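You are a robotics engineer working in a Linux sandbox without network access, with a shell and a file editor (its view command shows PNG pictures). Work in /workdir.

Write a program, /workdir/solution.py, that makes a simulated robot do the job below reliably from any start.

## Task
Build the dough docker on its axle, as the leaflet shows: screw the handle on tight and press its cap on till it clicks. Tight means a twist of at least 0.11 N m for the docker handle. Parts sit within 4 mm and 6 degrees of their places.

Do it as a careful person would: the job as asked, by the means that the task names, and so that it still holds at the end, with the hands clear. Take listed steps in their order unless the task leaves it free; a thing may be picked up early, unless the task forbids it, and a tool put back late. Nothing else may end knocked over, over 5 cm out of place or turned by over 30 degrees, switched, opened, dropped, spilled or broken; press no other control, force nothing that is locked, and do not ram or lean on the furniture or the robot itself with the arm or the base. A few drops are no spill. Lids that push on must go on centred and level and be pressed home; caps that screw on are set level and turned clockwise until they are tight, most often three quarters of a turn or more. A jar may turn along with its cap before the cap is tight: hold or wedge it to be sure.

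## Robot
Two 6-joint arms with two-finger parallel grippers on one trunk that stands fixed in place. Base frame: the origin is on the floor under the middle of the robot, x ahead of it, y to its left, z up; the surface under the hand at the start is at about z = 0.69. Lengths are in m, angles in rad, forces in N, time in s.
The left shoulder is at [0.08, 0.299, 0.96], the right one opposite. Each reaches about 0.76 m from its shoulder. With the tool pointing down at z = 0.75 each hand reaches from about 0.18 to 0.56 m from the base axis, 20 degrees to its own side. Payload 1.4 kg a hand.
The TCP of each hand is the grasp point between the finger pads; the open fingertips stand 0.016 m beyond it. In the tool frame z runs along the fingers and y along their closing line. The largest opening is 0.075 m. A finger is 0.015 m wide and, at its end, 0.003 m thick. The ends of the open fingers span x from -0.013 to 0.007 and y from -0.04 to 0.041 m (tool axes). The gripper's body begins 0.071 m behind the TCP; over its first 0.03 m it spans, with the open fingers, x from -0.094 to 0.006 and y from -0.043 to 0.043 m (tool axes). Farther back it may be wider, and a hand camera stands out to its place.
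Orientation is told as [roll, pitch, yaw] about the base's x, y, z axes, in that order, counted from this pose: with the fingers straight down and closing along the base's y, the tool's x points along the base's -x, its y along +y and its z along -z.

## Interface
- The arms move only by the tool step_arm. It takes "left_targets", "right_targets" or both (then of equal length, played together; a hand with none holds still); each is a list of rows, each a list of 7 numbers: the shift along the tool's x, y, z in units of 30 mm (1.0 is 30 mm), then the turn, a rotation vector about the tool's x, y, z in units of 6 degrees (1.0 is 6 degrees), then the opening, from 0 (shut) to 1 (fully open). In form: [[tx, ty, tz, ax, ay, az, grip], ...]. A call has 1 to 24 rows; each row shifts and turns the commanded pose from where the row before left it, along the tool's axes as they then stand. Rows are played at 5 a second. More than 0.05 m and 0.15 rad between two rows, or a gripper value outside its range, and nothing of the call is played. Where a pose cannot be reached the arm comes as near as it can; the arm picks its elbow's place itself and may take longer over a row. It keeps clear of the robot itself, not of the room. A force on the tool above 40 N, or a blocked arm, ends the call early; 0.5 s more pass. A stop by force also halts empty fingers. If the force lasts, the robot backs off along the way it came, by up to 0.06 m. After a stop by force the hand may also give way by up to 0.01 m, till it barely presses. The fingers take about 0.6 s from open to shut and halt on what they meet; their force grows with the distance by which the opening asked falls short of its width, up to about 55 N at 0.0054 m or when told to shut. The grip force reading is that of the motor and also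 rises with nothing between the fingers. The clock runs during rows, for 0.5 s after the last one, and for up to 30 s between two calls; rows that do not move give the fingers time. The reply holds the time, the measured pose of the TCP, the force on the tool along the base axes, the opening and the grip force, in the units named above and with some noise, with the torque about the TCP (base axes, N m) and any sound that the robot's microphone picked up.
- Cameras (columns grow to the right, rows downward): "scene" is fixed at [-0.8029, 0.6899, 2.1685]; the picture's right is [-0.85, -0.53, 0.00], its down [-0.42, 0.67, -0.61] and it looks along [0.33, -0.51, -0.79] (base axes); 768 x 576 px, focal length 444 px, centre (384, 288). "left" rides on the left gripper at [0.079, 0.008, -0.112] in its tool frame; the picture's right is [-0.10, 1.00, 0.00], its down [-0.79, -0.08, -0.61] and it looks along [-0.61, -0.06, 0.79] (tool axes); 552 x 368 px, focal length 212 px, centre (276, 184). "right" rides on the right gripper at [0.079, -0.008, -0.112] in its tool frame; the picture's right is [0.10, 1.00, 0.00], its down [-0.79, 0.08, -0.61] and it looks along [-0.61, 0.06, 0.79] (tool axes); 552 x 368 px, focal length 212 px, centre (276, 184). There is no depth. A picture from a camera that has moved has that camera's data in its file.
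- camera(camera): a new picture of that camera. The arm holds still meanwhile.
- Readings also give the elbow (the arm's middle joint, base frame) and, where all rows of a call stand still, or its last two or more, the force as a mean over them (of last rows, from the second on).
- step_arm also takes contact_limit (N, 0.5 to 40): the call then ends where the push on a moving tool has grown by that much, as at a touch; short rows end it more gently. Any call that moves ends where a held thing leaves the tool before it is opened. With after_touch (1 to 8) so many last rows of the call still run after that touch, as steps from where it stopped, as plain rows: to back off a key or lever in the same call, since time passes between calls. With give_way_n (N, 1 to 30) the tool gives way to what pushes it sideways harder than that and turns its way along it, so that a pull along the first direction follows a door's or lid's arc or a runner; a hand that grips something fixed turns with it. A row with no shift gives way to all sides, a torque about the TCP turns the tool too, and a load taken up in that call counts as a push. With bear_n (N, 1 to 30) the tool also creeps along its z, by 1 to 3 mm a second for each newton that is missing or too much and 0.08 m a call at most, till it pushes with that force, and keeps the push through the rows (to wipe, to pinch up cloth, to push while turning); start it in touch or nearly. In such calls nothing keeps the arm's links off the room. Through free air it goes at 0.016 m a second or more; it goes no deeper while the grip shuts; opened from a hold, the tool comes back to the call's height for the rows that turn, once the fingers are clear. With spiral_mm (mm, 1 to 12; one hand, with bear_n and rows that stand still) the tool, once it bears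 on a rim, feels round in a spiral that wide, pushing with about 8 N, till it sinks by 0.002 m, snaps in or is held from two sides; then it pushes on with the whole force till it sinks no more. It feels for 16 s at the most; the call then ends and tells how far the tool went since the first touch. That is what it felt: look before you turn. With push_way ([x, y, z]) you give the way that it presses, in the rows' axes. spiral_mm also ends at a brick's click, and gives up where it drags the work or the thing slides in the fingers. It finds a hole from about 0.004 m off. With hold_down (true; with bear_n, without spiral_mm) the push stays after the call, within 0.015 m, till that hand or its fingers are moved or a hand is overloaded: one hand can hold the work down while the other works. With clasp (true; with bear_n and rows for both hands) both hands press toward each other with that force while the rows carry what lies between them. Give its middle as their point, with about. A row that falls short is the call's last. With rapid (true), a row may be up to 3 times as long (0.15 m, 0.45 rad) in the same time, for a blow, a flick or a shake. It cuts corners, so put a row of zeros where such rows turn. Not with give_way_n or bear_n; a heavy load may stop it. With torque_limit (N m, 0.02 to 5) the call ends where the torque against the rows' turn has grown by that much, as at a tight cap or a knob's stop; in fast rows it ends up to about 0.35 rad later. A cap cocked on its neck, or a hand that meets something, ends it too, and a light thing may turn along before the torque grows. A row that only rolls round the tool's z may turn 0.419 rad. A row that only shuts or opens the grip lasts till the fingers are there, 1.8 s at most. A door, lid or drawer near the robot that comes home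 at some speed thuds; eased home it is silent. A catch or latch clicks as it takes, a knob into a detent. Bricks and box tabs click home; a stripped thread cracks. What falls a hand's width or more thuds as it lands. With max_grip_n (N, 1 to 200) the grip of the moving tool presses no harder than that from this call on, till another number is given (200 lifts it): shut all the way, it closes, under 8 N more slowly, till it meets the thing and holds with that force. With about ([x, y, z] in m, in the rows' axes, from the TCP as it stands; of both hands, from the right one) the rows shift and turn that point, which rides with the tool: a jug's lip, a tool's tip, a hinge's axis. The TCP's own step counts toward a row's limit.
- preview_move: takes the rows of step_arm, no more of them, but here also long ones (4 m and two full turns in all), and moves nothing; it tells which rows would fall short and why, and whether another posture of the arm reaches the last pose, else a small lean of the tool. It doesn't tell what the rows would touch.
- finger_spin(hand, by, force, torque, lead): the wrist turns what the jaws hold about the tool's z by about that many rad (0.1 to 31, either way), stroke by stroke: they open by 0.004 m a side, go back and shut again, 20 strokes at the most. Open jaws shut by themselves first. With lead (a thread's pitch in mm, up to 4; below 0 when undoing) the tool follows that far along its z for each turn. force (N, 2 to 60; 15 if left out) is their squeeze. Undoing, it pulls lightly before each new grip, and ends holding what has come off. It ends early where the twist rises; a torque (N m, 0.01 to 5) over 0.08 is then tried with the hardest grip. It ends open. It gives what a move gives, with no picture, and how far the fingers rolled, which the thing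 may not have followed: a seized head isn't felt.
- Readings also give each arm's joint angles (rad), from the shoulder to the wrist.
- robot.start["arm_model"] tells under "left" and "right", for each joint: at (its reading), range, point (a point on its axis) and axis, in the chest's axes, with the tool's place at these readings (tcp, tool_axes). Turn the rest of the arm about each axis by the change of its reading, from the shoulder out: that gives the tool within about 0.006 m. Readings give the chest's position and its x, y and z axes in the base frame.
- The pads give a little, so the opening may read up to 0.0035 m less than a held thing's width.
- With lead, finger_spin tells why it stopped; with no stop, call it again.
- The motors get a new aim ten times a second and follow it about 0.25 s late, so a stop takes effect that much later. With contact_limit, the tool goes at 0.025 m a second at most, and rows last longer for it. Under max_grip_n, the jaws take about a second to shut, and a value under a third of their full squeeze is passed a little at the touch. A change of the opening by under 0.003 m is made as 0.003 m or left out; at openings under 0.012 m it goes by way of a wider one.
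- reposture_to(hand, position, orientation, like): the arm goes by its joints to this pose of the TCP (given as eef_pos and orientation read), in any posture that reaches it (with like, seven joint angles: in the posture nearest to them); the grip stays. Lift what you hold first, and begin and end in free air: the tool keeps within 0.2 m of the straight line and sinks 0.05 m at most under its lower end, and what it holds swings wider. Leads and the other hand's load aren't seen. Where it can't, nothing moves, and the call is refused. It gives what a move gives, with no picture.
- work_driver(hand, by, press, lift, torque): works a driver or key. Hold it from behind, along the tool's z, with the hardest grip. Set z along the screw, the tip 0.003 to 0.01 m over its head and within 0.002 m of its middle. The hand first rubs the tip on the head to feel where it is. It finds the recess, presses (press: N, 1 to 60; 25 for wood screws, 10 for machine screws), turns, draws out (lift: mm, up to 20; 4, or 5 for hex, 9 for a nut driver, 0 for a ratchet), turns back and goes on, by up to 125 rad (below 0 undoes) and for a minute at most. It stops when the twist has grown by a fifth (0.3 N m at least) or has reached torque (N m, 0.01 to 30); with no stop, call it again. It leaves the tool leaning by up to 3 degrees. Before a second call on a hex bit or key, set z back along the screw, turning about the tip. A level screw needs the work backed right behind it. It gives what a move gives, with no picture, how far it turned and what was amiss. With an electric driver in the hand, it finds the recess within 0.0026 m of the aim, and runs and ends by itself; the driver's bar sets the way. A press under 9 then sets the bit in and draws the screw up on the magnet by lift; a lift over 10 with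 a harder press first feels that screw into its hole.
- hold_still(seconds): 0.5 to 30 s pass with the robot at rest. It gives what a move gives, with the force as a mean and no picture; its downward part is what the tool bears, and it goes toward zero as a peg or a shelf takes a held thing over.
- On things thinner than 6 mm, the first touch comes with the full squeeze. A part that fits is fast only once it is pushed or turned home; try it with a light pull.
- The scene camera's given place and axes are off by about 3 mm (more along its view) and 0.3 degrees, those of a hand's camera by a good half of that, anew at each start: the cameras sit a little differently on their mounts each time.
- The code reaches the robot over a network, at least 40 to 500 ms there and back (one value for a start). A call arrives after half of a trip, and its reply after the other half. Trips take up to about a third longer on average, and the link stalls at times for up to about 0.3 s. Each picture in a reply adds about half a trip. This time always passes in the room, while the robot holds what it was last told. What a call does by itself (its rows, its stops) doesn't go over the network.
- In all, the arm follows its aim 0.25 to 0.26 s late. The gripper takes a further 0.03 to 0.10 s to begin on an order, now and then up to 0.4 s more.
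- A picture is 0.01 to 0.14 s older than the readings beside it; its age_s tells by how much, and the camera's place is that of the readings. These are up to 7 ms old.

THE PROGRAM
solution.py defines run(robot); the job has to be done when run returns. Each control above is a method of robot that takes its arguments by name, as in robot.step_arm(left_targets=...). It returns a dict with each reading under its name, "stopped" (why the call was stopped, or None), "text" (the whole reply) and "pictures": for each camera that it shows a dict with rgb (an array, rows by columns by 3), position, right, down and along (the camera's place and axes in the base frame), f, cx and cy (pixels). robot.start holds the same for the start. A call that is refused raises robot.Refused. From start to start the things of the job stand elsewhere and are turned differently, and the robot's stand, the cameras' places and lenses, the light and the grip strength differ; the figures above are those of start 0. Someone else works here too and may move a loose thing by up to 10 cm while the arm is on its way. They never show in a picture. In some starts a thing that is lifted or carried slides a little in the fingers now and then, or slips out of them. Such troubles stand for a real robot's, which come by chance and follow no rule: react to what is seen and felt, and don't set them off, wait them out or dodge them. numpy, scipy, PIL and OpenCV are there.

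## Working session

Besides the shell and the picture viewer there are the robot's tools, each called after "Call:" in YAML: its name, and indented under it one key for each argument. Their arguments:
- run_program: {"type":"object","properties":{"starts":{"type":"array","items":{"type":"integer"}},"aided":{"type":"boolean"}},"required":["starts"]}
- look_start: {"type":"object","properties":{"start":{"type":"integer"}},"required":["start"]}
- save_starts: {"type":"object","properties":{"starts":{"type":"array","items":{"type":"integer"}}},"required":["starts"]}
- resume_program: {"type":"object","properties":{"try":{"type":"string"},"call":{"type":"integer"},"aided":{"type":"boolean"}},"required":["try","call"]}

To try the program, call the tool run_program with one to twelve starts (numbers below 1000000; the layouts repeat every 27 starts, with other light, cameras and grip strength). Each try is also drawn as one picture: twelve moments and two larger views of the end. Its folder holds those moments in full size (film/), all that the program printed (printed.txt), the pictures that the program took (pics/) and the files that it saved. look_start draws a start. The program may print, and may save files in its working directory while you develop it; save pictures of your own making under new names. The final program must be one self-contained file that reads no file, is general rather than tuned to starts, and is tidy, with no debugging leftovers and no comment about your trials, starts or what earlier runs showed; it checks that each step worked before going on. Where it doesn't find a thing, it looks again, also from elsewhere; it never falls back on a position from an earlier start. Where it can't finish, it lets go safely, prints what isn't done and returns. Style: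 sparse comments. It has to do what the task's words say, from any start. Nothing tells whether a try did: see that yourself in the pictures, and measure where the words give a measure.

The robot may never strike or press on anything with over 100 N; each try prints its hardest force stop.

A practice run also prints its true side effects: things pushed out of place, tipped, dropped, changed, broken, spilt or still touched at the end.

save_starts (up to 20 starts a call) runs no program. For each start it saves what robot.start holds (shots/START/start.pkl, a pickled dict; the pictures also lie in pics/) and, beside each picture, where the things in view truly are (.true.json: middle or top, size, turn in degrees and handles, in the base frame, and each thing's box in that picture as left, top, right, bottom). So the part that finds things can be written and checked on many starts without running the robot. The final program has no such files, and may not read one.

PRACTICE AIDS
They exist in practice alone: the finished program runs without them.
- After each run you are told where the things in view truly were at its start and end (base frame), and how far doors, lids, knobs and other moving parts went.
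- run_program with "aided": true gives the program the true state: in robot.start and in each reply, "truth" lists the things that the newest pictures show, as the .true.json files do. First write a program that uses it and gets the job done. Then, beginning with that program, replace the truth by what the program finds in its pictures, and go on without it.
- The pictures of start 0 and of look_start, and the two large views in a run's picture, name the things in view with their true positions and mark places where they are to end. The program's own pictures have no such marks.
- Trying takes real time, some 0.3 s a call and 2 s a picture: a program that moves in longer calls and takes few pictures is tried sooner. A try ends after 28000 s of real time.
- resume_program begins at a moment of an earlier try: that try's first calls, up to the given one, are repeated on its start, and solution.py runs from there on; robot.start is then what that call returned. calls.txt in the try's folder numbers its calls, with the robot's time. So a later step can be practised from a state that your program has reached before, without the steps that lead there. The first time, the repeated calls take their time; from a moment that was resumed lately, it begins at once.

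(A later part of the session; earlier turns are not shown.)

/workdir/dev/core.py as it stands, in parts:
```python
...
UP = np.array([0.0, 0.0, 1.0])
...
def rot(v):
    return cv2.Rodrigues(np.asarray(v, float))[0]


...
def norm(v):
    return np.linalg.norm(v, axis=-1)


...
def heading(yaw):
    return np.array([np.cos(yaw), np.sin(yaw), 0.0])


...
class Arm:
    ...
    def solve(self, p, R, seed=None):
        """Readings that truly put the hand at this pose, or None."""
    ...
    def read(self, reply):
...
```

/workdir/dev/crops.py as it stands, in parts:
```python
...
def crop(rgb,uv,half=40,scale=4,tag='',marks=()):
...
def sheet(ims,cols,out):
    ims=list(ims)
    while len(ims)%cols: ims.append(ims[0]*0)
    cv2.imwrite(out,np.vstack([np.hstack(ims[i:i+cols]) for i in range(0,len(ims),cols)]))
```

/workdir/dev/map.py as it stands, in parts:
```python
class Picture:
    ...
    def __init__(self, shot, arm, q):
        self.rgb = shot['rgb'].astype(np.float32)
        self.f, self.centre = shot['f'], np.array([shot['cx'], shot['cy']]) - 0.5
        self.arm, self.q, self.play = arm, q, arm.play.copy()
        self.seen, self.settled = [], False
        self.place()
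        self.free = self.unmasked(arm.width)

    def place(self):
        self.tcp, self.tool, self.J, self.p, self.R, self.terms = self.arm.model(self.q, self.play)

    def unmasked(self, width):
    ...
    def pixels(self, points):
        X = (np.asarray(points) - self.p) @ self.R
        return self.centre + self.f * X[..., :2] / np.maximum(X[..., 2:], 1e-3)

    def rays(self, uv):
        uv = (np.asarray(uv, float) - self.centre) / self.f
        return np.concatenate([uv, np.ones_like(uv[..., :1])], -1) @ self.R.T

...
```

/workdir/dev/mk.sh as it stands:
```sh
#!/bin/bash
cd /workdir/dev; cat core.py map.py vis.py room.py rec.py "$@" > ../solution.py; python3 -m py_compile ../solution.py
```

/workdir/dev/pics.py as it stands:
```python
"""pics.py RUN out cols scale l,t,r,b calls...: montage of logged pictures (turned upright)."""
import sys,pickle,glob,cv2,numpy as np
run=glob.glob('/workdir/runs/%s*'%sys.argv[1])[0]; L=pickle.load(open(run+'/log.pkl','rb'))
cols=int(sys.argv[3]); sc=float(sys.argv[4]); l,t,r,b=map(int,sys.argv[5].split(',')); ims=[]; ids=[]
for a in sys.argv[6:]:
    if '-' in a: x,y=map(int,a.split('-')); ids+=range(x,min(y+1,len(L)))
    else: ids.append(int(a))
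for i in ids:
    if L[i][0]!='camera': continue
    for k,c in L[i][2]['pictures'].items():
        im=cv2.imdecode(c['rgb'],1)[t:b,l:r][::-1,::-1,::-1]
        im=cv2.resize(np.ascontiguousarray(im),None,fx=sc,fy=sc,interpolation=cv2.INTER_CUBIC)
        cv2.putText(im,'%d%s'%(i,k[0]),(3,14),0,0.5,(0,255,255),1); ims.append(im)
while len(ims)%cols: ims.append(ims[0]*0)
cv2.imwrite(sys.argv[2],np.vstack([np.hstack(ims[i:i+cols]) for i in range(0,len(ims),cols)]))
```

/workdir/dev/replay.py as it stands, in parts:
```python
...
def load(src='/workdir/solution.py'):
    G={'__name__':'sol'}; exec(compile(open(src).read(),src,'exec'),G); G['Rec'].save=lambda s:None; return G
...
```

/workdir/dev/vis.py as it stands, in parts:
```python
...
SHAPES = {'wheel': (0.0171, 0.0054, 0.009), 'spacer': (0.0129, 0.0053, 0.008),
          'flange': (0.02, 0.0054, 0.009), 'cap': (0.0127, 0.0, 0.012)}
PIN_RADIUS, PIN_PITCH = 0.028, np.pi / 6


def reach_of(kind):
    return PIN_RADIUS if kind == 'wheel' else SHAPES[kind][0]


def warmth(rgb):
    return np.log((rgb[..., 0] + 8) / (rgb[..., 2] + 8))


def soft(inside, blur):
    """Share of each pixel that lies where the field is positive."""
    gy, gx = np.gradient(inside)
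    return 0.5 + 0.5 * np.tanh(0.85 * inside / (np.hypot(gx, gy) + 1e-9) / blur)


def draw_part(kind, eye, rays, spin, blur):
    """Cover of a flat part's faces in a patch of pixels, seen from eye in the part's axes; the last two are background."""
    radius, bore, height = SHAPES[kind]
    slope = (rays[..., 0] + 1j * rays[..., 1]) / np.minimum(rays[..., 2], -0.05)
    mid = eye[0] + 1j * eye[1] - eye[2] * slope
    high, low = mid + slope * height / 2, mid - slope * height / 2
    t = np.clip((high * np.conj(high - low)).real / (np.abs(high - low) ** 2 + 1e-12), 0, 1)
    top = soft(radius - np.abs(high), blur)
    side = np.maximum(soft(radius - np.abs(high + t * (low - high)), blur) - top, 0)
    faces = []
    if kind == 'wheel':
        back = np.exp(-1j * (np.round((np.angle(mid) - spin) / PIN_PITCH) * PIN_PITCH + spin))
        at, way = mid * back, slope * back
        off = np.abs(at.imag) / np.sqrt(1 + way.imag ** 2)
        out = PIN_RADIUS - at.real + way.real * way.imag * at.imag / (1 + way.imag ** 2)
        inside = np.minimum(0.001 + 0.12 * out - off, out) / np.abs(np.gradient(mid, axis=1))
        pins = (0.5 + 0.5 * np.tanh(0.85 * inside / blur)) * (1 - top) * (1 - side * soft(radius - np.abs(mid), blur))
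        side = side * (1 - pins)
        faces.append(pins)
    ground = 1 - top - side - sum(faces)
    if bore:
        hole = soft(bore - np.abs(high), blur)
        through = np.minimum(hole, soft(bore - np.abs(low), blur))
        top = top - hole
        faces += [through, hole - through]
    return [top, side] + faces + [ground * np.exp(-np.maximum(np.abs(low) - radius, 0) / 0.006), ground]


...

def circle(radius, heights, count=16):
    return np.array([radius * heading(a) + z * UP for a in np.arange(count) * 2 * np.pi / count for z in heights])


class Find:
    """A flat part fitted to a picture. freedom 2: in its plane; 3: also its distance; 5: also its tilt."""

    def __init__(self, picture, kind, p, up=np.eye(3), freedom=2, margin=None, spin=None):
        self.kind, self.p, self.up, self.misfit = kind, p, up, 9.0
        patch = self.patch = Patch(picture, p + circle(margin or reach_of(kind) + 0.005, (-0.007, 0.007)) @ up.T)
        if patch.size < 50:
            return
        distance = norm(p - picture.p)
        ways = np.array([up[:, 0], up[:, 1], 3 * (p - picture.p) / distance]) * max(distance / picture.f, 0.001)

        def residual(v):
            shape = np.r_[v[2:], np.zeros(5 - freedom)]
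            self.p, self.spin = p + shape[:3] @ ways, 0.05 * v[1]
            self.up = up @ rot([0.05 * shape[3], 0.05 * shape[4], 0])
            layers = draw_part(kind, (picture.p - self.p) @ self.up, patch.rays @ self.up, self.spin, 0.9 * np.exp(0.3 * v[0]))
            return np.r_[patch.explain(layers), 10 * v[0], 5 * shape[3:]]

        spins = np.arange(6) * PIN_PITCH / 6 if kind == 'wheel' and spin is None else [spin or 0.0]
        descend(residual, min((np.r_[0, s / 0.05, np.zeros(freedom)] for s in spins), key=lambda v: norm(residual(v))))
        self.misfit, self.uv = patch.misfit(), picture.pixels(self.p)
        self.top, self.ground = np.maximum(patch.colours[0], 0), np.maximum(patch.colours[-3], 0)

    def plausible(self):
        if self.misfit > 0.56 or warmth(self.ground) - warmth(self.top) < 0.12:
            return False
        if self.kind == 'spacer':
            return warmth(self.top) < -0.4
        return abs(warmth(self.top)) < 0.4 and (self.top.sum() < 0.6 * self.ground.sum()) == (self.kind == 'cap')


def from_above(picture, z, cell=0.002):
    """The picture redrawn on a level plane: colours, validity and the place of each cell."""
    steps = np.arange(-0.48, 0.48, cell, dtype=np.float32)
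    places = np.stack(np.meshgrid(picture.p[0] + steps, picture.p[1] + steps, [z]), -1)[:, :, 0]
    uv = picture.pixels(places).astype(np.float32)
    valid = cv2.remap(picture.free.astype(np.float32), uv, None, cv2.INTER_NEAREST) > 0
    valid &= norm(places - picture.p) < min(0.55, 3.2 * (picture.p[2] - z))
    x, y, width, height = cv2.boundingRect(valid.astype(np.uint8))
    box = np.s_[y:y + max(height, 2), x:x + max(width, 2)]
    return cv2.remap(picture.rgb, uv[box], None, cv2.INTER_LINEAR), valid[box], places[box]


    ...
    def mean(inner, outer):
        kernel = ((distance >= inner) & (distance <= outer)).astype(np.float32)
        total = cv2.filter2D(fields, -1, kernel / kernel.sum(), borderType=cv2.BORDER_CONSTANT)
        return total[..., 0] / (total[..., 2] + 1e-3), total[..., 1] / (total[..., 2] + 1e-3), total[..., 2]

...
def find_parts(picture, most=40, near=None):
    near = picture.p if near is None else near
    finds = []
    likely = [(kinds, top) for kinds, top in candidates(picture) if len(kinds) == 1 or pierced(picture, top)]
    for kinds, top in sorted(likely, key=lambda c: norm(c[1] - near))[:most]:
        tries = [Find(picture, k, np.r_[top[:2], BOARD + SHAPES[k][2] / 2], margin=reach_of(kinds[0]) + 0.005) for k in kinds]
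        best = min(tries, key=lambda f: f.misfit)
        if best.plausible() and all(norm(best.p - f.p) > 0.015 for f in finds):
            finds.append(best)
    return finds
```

View /tmp/v107.png

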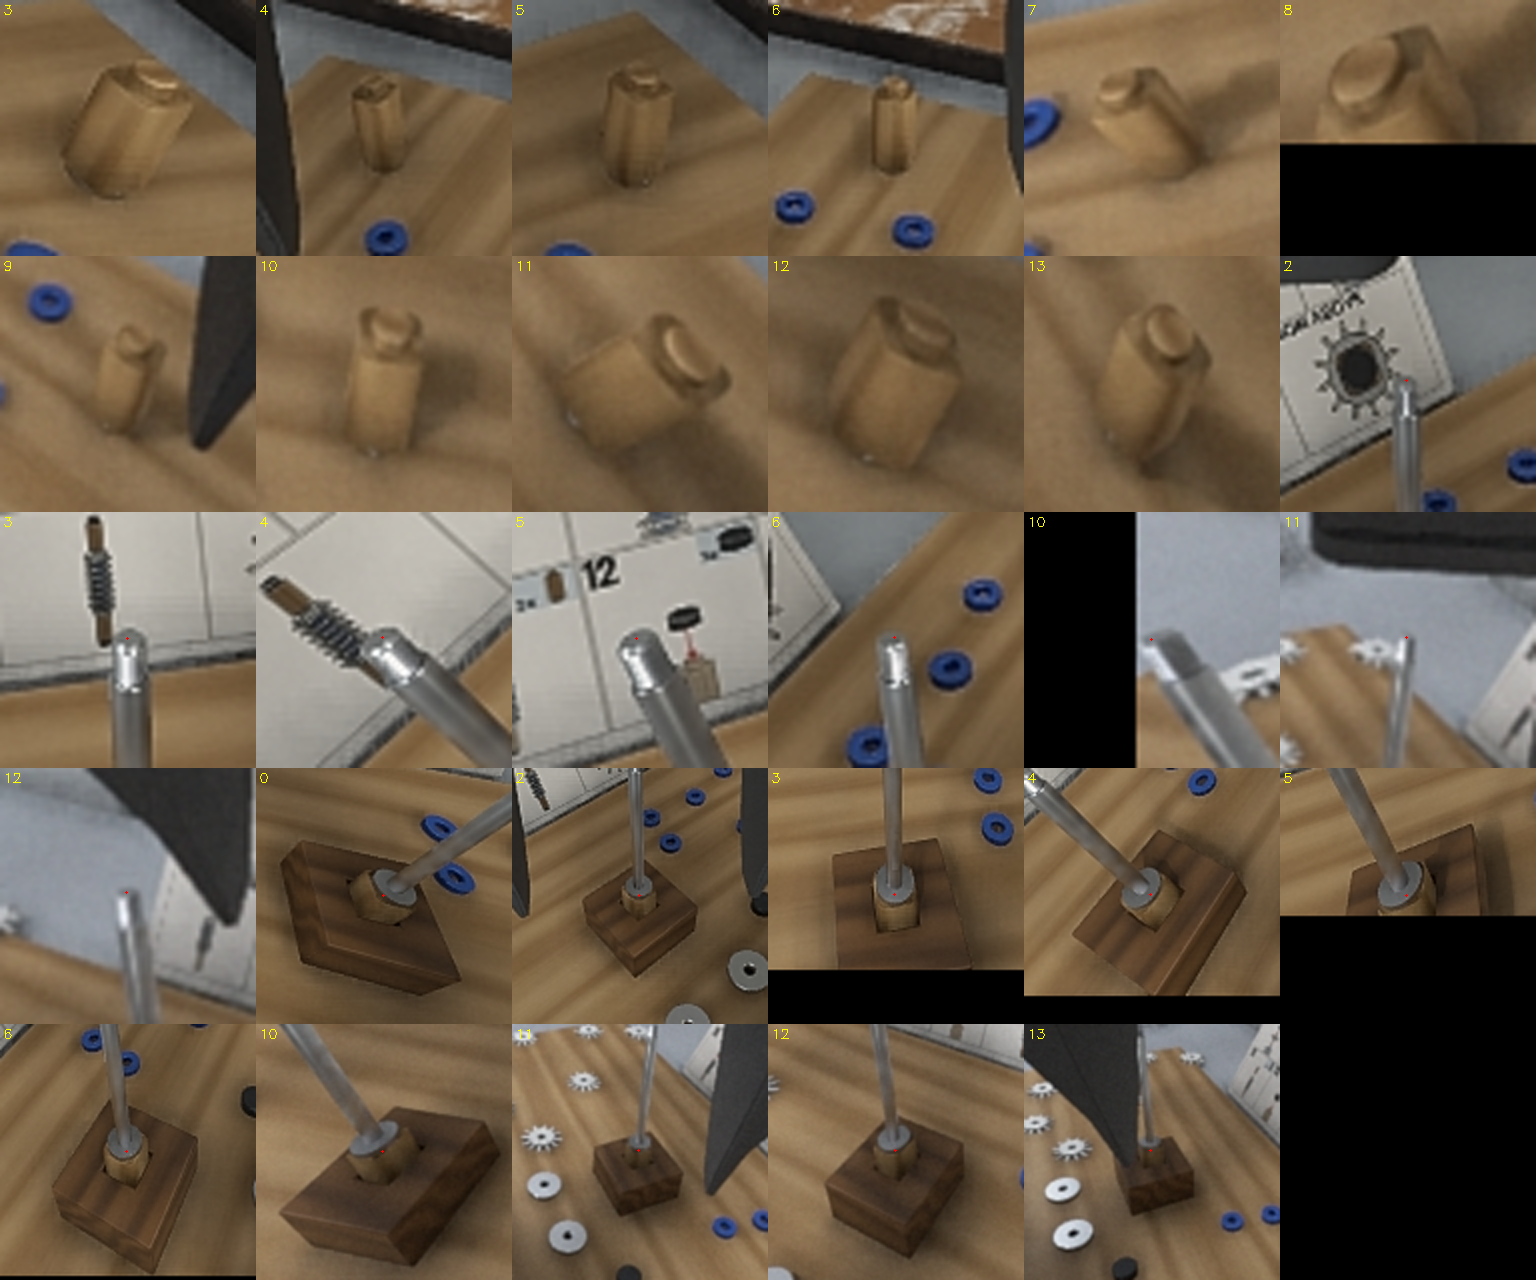

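```bash
cd /workdir; grep -c . runs/013*/notes.txt; grep -E "look|at handle|shut|set " runs/013*/notes.txt | sed -n 15,40p; python3 dev/pics.py 013 /tmp/v108.png 5 2 196,60,356,250 38-75
```

```text
269
[38] look right 5 new 0 err 0.66
[40] look right 2 new 0 err 0.49
[42] look right 2 new 0 err 0.94
[42] at handle [-1.3035  3.7419  2.0289]
[43] shut 0.0253 [-3.7499 -3.2941  2.0914]
[47] look right 5 new 0 err 1.01
[48] set p [ 0.3131 -0.071   0.7409] yaw 44.9 F [-1.6 -2.1  4.3] T [ 0.    0.04 -0.01] w 0.0253
[51] look right 5 new 0 err 0.5
[56] look left 4 new 0 err 2.61
[58] look left 1 new 0 err 0.81
[60] look left 1 new 0 err 0.13
[60] at handle [ 1.5681 -4.3644  3.3488]
[61] shut 0.0253 [1.8468 2.1108 1.0199]
[65] look left 5 new 0 err 0.39
[67] look left 4 new 0 err 0.24
[158] look left 3 new 0 err 0.76
[160] look left 3 new 0 err 0.19
[163] shut 0.0245 31.9 [ 5.8432 -3.0667 -0.379 ] [-1.8  1.7  1.6]
```

View /tmp/v108.png

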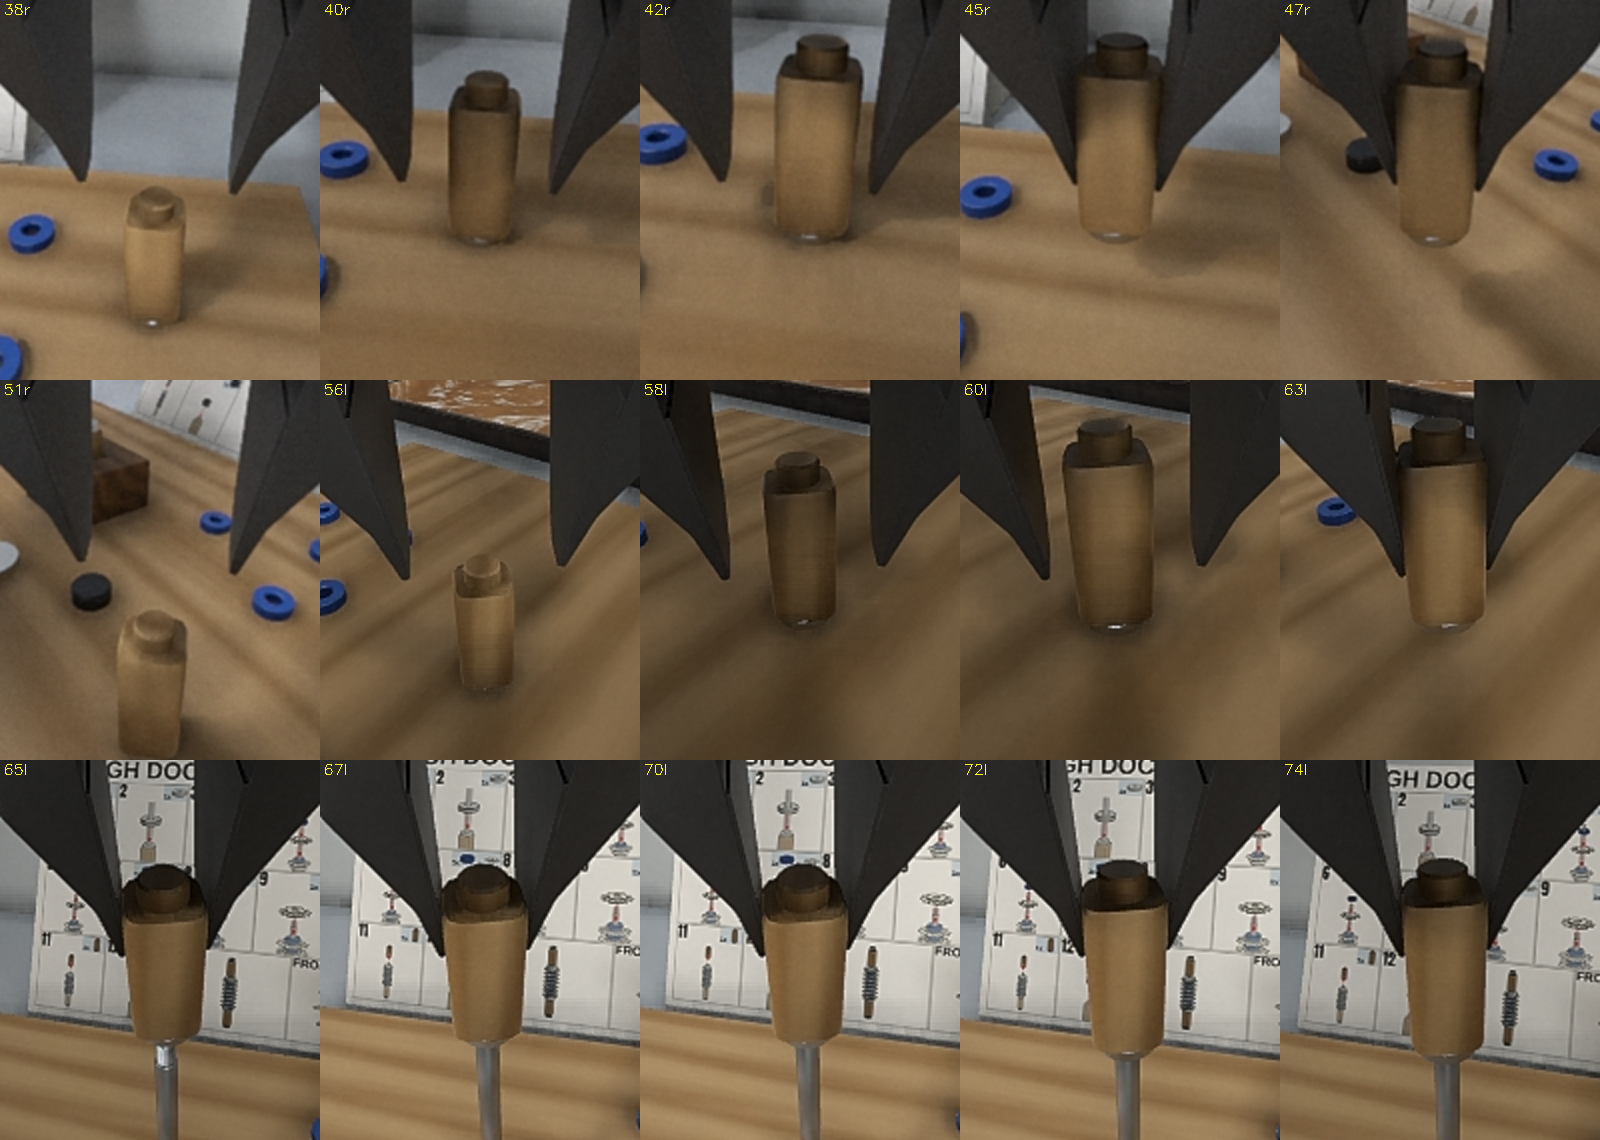

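```bash
cd /workdir; awk -F'[][]' '$2>=60 && $2<=80' runs/013*/notes.txt | grep -v TEXT | cut -c1-170; cat > /tmp/t6.py <<'E'
import pickle,glob
L=pickle.load(open(glob.glob('/workdir/runs/013*')[0]+'/log.pkl','rb'))
for i in (60,63,65,67,70,72,74):
    print(i,[(t['centre'],t['yaw'],t['tilt']) for t in L[i][2]['truth'] if 'docker handle'==t['name']], L[i][2].get('left_eef_pos'),L[i][2].get('left_orientation'))
for i in (61,62,64,66): print(L[i][2]['text'])
E
python3 /tmp/t6.py | grep -vE "^(right|chest|left_el|left_j|clock)"
```

```text
[60] look left 1 new 0 err 0.13
[60] at handle [ 1.5681 -4.3644  3.3488]
[61] shut 0.0253 [1.8468 2.1108 1.0199]
[63]    truth docker handle [0.308, -0.068, 0.769] yaw -45.0 tilt 1 [0.734, 0.804]
[63] think [ 0.3095 -0.0662  0.7697]
[65] look left 5 new 0 err 0.39
[67] look left 4 new 0 err 0.24
[67] over [ 1.219   0.3797 -6.9494] [-0.3562  6.5833 -9.9049]
[68] over [ 0.6156  0.5953 -7.2185] [-1.9248  4.0117 -9.487 ]
[69] over [ 0.2988  0.6103 -7.1815] [-1.8354  2.2884 -9.7722]
[70]    truth docker handle [0.408, 0.139, 0.948] yaw 16.0 tilt 7 [0.912, 0.985]
[71] down 0.006 p [0.4172 0.1408 0.9669] yaw 16.2 F [-1.  -0.8 13.4] T [0.19 0.28 0.02] w 0.0253
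[72]    truth docker handle [0.411, 0.139, 0.947] yaw 16.0 tilt 0 [0.912, 0.982]
[73] down 0.011 p [0.4161 0.1436 0.9671] yaw 16.4 F [ 0.6  0.4 12. ] T [0.37 0.36 0.01] w 0.0253
[74]    truth docker handle [0.41, 0.143, 0.947] yaw 16.0 tilt 1 [0.912, 0.982]
[75] down 0.016 p [0.4201 0.1457 0.9657] yaw 16.7 F [-2.4  2.4 17.9] T [0.51 0.34 0.01] w 0.0257
[76]    truth docker handle [0.414, 0.145, 0.947] yaw 16.0 tilt 2 [0.912, 0.983]
[77] down 0.021 p [0.4201 0.1483 0.9654] yaw 16.8 F [-1.6 -0.1 13.8] T [ 0.58  0.44 -0.03] w 0.0257
[78]    truth docker handle [0.414, 0.146, 0.947] yaw 15.0 tilt 2 [0.912, 0.983]
[79] stroke 0 p [0.4148 0.1296 0.9663] yaw -72.6 F [-3.6 -0.3  2.5] T [-0.01  0.01  0.  ] w 0.0252
[80]    truth docker handle [0.41, 0.135, 0.947] yaw -72.0 tilt 1 [0.912, 0.982]
60 [([0.314, -0.069, 0.737], -45.0, 0)] None None
63 [([0.308, -0.068, 0.769], -45.0, 1)] None None
65 [([0.405, 0.138, 0.963], 16.0, 8)] None None
67 [([0.407, 0.14, 0.948], 16.0, 7)] None None
70 [([0.408, 0.139, 0.948], 16.0, 7)] None None
72 [([0.411, 0.139, 0.947], 16.0, 0)] None None
74 [([0.41, 0.143, 0.947], 16.0, 1)] None None
left_eef_pos: [0.3129, -0.0676, 0.7355]
left_orientation: [-0.007, -0.382, -0.803]
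left_contact_force: [-1.1, 1.3, 1.2]
left_mean force: [-1.1, 1.64, 0.67]
left_ft_torque: [-0.01, -0.03, -0.02]
left_width: 0.0253
left_grip_force: 31.2
left joints allow a turn about the tool's z of: [2.269, -1.92]
left_eef_pos: [0.3103, -0.0629, 0.769]
left_orientation: [-0.005, -0.358, -0.798]
left_contact_force: [-0.3, 0.2, -1.1]
left_mean force: [-0.18, 0.28, -1.5]
left_ft_torque: [0.01, -0.01, 0.01]
left_width: 0.0253
left_grip_force: 31.2
left joints allow a turn about the tool's z of: [2.269, -1.92]
left_eef_pos: [0.4047, 0.1425, 0.9818]
left_orientation: [0.014, -0.367, 0.288]
left_contact_force: [-0.3, 0.2, -2.1]
left_mean force: [-0.15, -0.16, -1.58]
left_ft_torque: [-0.02, -0.02, -0.01]
left_width: 0.0252
left_grip_force: 31.3
left joints allow a turn about the tool's z of: [2.967, -1.222]
left_eef_pos: [0.4071, 0.1432, 0.966]
left_orientation: [0.028, -0.361, 0.27]
left_contact_force: [-0.7, -0.6, 7.7]
left_mean force: [-1.04, -0.75, 6.9]
left_ft_torque: [-0.05, 0.23, 0.01]
left_width: 0.0252
left_grip_force: 31.5
left joints allow a turn about the tool's z of: [2.793, -1.396]
```

```bash
cd /workdir; cp dev/vis.py dev/vis1.py; cat > /tmp/t7.py <<'E'
import sys,pickle,glob; sys.path.insert(0,'/workdir/dev'); from crops import *
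L=pickle.load(open(glob.glob('/workdir/runs/013*')[0]+'/log.pkl','rb'))
def im(i): return cv2.imdecode(list(L[i][2]['pictures'].values())[0]['rgb'],1)
ims=[crop(im(65),(274,108),24,10,'65'),crop(im(74),(274,104),24,10,'74'),crop(im(74),(274,186),24,10,'74'),crop(im(12),(267,120),24,10,'12'),crop(im(14),(446,105),24,10,'14'),crop(im(19),(297,137),24,10,'19')]
sheet(ims,3,'/tmp/v109.png')
E
python3 /tmp/t7.py
```

```text
(no output)
```

View /tmp/v109.png

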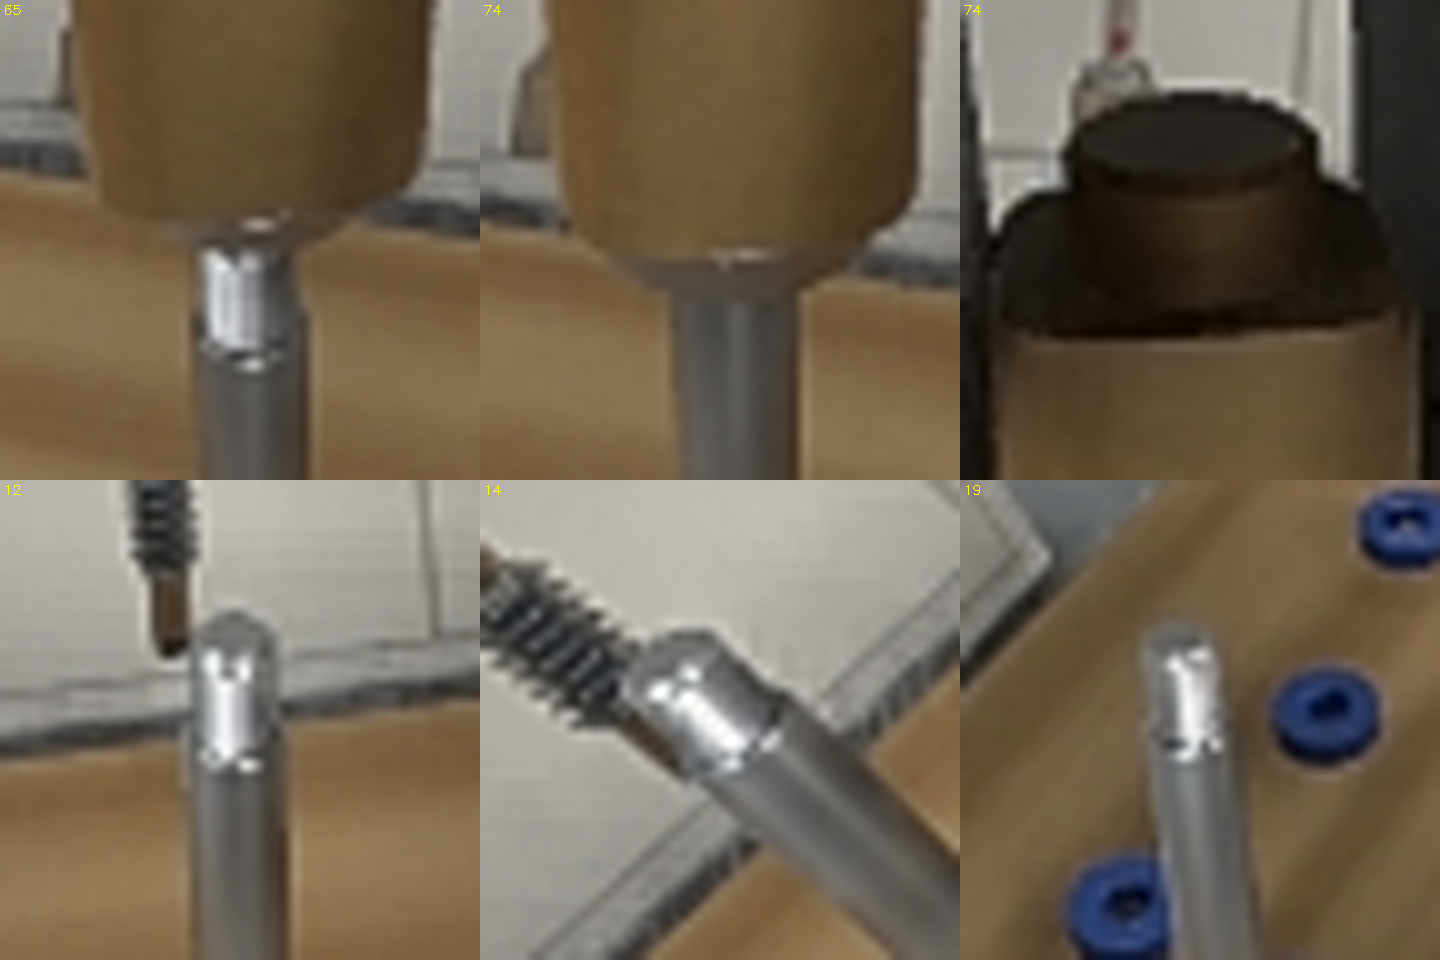

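```bash
cd /workdir; python3 - <<'E'
s=open('dev/vis1.py').read()
a=s.index('def draw_part'); b=s.index('def from_above')
new='''def circle(radius, heights, count=16):
    return np.array([radius * heading(a) + z * UP for a in np.arange(count) * 2 * np.pi / count for z in heights])


def square(half, corner, heights):
    return np.array([np.sqrt(2) * (half - corner) * heading(a) + corner * heading(a + b) + z * UP
                     for a in np.pi / 4 + np.arange(4) * np.pi / 2 for b in np.linspace(-1, 1, 4) * np.pi / 4 for z in heights])


# Convex pieces from the top down, each with whether its colour may vary over it.
SOLIDS = {
    'handle': [(circle(0.0075, [0.035]), False), (circle(0.0075, [0.035, 0.027]), False),
               (square(0.0125, 0.006, [0.027]), False), (square(0.013, 0.006, [0.027, -0.031]), True),
               (circle(0.0105, [-0.031, -0.035]), False)],
    'tip': [(circle(0.003, [0]), False), (np.vstack([circle(0.003, [0]), circle(0.004, [-0.002, -0.012])]), True),
            (circle(0.0048, [-0.012, -0.1]), True)],
    'block': [(circle(0.0048, [0.16, 0.0275]), True), (circle(0.0125, [0.0275]), False), (square(0.0135, 0.005, [0.025, 0]), False),
              (square(0.038, 0.0005, [0]), True), (square(0.038, 0.0005, [0, -0.045]), True)]}
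BOUNDS = {kind: circle(reach_of(kind) + 0.005, (-0.007, 0.007)) for kind in SHAPES}
BOUNDS.update(handle=circle(0.022, (-0.039, 0.039)), tip=circle(0.01, (-0.035, 0.005)), block=circle(0.06, (-0.048, 0.003)))


def draw_part(kind, eye, rays, spin, blur):
    """Cover of a flat part's faces in a patch of pixels, seen from eye in the part's axes."""
    radius, bore, height = SHAPES[kind]
    slope = (rays[..., 0] + 1j * rays[..., 1]) / np.minimum(rays[..., 2], -0.05)
    mid = eye[0] + 1j * eye[1] - eye[2] * slope
    high, low = mid + slope * height / 2, mid - slope * height / 2
    t = np.clip((high * np.conj(high - low)).real / (np.abs(high - low) ** 2 + 1e-12), 0, 1)
    top = soft(radius - np.abs(high), blur)
    side = np.maximum(soft(radius - np.abs(high + t * (low - high)), blur) - top, 0)
    faces = []
    if kind == 'wheel':
        back = np.exp(-1j * (np.round((np.angle(mid) - spin) / PIN_PITCH) * PIN_PITCH + spin))
        at, way = mid * back, slope * back
        off = np.abs(at.imag) / np.sqrt(1 + way.imag ** 2)
        out = PIN_RADIUS - at.real + way.real * way.imag * at.imag / (1 + way.imag ** 2)
        inside = np.minimum(0.001 + 0.12 * out - off, out) / np.abs(np.gradient(mid, axis=1))
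        pins = (0.5 + 0.5 * np.tanh(0.85 * inside / blur)) * (1 - top) * (1 - side * soft(radius - np.abs(mid), blur))
        side = side * (1 - pins)
        faces.append(pins)
    if bore:
        hole = soft(bore - np.abs(high), blur)
        through = np.minimum(hole, soft(bore - np.abs(low), blur))
        top = top - hole
        faces += [through, hole - through]
    return [(top, False), (side, False)] + [(face, False) for face in faces]


def draw_solid(kind, patch, p, axes, blur):
    pieces = SOLIDS[kind][::1 if (patch.picture.p - p) @ axes[:, 2] > 0 else -1]
    layers, hidden = [], 0.0
    for points, varied in pieces:
        uv = patch.picture.pixels(p + points @ axes.T)
        hull = uv[cv2.convexHull(uv.astype(np.float32), returnPoints=False)[:, 0]]
        edges = np.roll(hull, -1, 0) - hull
        inward = edges[:, ::-1] * [-1, 1] / (norm(edges)[:, None] + 1e-9)
        inside = np.min(np.tensordot(inward, patch.uv, (1, 2)) - (inward * hull).sum(1)[:, None, None], 0)
        layers.append((np.maximum(0.5 + 0.5 * np.tanh(0.85 * inside / blur) - hidden, 0), varied))
        hidden = hidden + layers[-1][0]
    return layers


def smooth(image, weight, sigma):
    """Local mean of the image over the weighted pixels."""
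    total = np.dstack([image * weight[..., None], weight]).astype(np.float32)
    total = cv2.GaussianBlur(total, (0, 0), sigma) + 0.003 * cv2.mean(total)[3] ** 0 * np.float32(cv2.mean(total))
    return total[..., :3] / (total[..., 3:] + 1e-9)


class Patch:
    """The unmasked pixels round some points, to be explained as coloured layers before a smooth background."""

    def __init__(self, picture, points):
        self.picture, size = picture, np.array(picture.free.shape[::-1])
        uv = picture.pixels(points)
        low = np.clip(np.floor(uv.min(0) - 3), 0, size - 3).astype(int)
        high = np.clip(np.ceil(uv.max(0) + 4), low + 3, size).astype(int)
        self.box = np.s_[low[1]:high[1], low[0]:high[0]]
        self.uv = np.dstack(np.mgrid[self.box][::-1])
        hull = np.zeros(self.uv.shape[:2], np.uint8)
        cv2.fillConvexPoly(hull, cv2.convexHull(np.round(np.clip(uv - low, -999, 999)).astype(np.int32)), 1)
        self.use = (cv2.dilate(hull, np.ones((5, 5), np.uint8)) > 0) & picture.free[self.box]
        self.size, self.image, self.rays = self.use.sum(), picture.rgb[self.box], picture.rays(self.uv)
        self.sigma = 1.5 + 0.015 * np.sqrt(self.size)

    def draw(self, kind, p, up, spin, blur):
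        if kind in SOLIDS:
            return draw_solid(kind, self, p, up @ rot([0, 0, spin]), blur)
        return draw_part(kind, (self.picture.p - p) @ up, self.rays @ up, spin, blur)

    def explain(self, layers):
        self.ground = np.maximum(1 - sum(cover for cover, _ in layers), 0)
        rest = self.image.copy()
        for cover in [cover for cover, varied in layers if varied] + [self.ground]:
            rest -= cover[..., None] * smooth(self.image, np.square(cover * cover) * self.use, self.sigma)
        A, rest = np.stack([cover[self.use] for cover, varied in layers if not varied], 1), rest[self.use]
        self.rest = rest - A @ np.linalg.solve(A.T @ A + 1e-2 * np.eye(A.shape[1]), A.T @ rest)
        return self.rest.ravel()

    def misfit(self):
        """What the layers leave unexplained, as a share of what the background alone would."""
        plain = self.image - smooth(self.image, self.use, self.sigma)
        return np.abs(self.rest).mean() / (np.abs(plain[self.use]).mean() + 1e-6)

    def colours(self, cover):
        return self.image[self.use & (cover >= 0.8 * cover[self.use].max())]

    def seek(self, layers, reach):
        """How well, and at which shift in pixels, the layers' edges agree best with the picture's."""
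        rows, columns = self.box
        edges = np.pad(self.picture.edges, ((reach, reach), (reach, reach), (0, 0)))
        window = edges[rows.start:rows.stop + 2 * reach, columns.start:columns.stop + 2 * reach]
        score = 0.0
        for cover in (sum(cover for cover, _ in layers), layers[0][0]):
            cover = cover.astype(np.float32)
            pattern = cover - cv2.GaussianBlur(cover, (0, 0), 2.5)
            for channel in cv2.split(window):
                score = score + cv2.matchTemplate(channel, pattern, cv2.TM_CCORR) ** 2 / (np.square(pattern).sum() + 1)
        _, best, _, place = cv2.minMaxLoc(score)
        return best, np.array(place) - reach


def descend(residual, v, rounds=10):
    """Robust Gauss-Newton on parameters that are scaled to about a pixel each."""
    def cost(r):
        return np.sqrt(1 + (r / 10) ** 2).sum()

    v = np.array(v, float)
    r = residual(v)
    for _ in range(rounds):
        J = np.stack([(residual(v + 0.02 * e) - r) / 0.02 for e in np.eye(len(v))], 1)
        weighted = J.T / np.sqrt(1 + (r / 10) ** 2)
        step = -np.linalg.solve(weighted @ J + 1e-3 * np.eye(len(v)), weighted @ r)
        step *= min(1, 2 / (np.abs(step).max() + 1e-9))
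        for stride in (2.0, 0.9, 0.3):
            tried = residual(v + stride * step)
            if cost(tried) < cost(r):
                v, r = v + stride * step, tried
                break
        else:
            break
        if np.abs(step).max() < 0.03:
            break
    residual(v)
    return v


class Find:
    """A thing fitted to a picture near p: in its own plane, or also in distance and in tilt about a given axis."""

    def __init__(self, picture, kind, p, up=np.eye(3), reach=0.004, spin=None, depth=False, hinge=None):
        self.kind, self.p, self.up, self.spin, self.misfit = kind, p, up, spin or 0.0, 9.0
        patch = Patch(picture, p + BOUNDS[kind] @ up.T)
        if patch.size < 50:
            return
        distance = norm(p - picture.p)
        pixel = max(distance / picture.f, 0.0007)
        spins = [self.spin] if spin is not None or kind not in PERIODS else np.arange(6) * PERIODS[kind] / 6
        tries = [(*patch.seek(patch.draw(kind, p, up, s, 0.9), int(reach / pixel) + 2), s) for s in spins]
        _, shift, spin = max(tries, key=lambda result: result[0])
        ray = picture.rays(picture.pixels(p) + shift)
        p = picture.p + ray * (distance / norm(ray) if depth else (p - picture.p) @ up[:, 2] / (ray @ up[:, 2]))
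        patch = self.patch = Patch(picture, p + BOUNDS[kind] @ up.T)
        if patch.size < 50:
            return
        ways = np.array([up[:, 0], up[:, 1], 3 * (p - picture.p) / distance]) * pixel

        def residual(v):
            shape = np.r_[v[2:], 0, 0]
            self.p, self.spin = p + shape[:3] @ ways, spin + 0.05 * v[1]
            self.up = up if hinge is None else rot(0.04 * shape[3] * hinge) @ up
            self.layers = patch.draw(kind, self.p, self.up, self.spin, 0.9 * np.exp(0.3 * v[0]))
            return np.r_[patch.explain(self.layers), 10 * v[0], 3 * shape[3]]

        descend(residual, np.zeros(4 + depth + (hinge is not None)))
        self.misfit, self.uv = patch.misfit(), picture.pixels(self.p)
        self.colour = np.median(patch.colours(self.layers[FACES.get(kind, 0)][0]), 0)
        ground = patch.colours(patch.ground)
        self.ground = np.median(ground[warmth(ground) >= np.median(warmth(ground))], 0)

    def plausible(self):
        if self.misfit > 0.9 or warmth(self.ground) - warmth(self.colour) < 0.12:
            return False
        if self.kind == 'spacer':
            return warmth(self.colour) < -0.4
        return abs(warmth(self.colour)) < 0.4 and (self.colour.sum() < 0.6 * self.ground.sum()) == (self.kind == 'cap')


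'''
s=s[:a]+new+s[b:]
s=s.replace("PIN_RADIUS, PIN_PITCH = 0.028, np.pi / 6\n","PIN_RADIUS, PIN_PITCH = 0.028, np.pi / 6\nPERIODS = {'wheel': PIN_PITCH, 'handle': np.pi / 2, 'block': np.pi / 2}\nFACES = {'handle': 3, 'tip': 2, 'block': 3}\n")
s=s.replace("0.003 * cv2.mean(total)[3] ** 0 * np.float32","0.003 * np.float32")
s=s.replace(", margin=reach_of(kinds[0]) + 0.005)",")")
open('dev/vis.py','w').write(s)
m=open('dev/map.py').read()
m=m.replace("        self.free = self.unmasked(arm.width)\n","        self.free = self.unmasked(arm.width)\n        light = np.log(self.rgb + 8)\n        self.edges = np.tanh((light - smooth(light, self.free, 2.5)) / 0.15) * self.free[..., None]\n")
open('dev/map.py','w').write(m)
E
cat /tmp/t1.py; dev/mk.sh x1b.py x3.py
```

```text
import sys,pickle,time,json,glob
src=''.join(open('/workdir/dev/%s.py'%n).read() for n in('core','map','vis')); exec(src)
class Rb: pass
ims=[]
for st in map(int,sys.argv[2:]):
    rb=Rb(); rb.start=pickle.load(open(f'/workdir/shots/{st}/start.pkl','rb'))
    for side in('left','right'):
        a=Arm(rb,side); pic=Picture(rb.start['pictures'][side],a,a.q); t0=time.time()
        C=candidates(pic); t1=time.time(); F=find_parts(pic); t2=time.time()
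        im=pic.rgb.astype(np.uint8).copy(); im[~pic.free]//=2; im=np.ascontiguousarray(im[:256])
        for k,p in C: cv2.circle(im,tuple(pic.pixels(p).astype(int)),2,{'w':(255,0,0),'s':(0,255,255),'c':(255,0,255)}[k[0][0]],-1)
        for f in F: cv2.putText(im,'%s%d'%(f.kind[0],f.misfit*100),tuple((f.uv+[5,-5]).astype(int)),0,0.4,(0,255,0),1)
        ims.append(im); print(st,side,len(C),len(F),'%.2f %.2f'%(t1-t0,t2-t1))
while len(ims)%3: ims.append(ims[0]*0)
cv2.imwrite(sys.argv[1],np.vstack([np.hstack(ims[i:i+3]) for i in range(0,len(ims),3)])[...,::-1])
```

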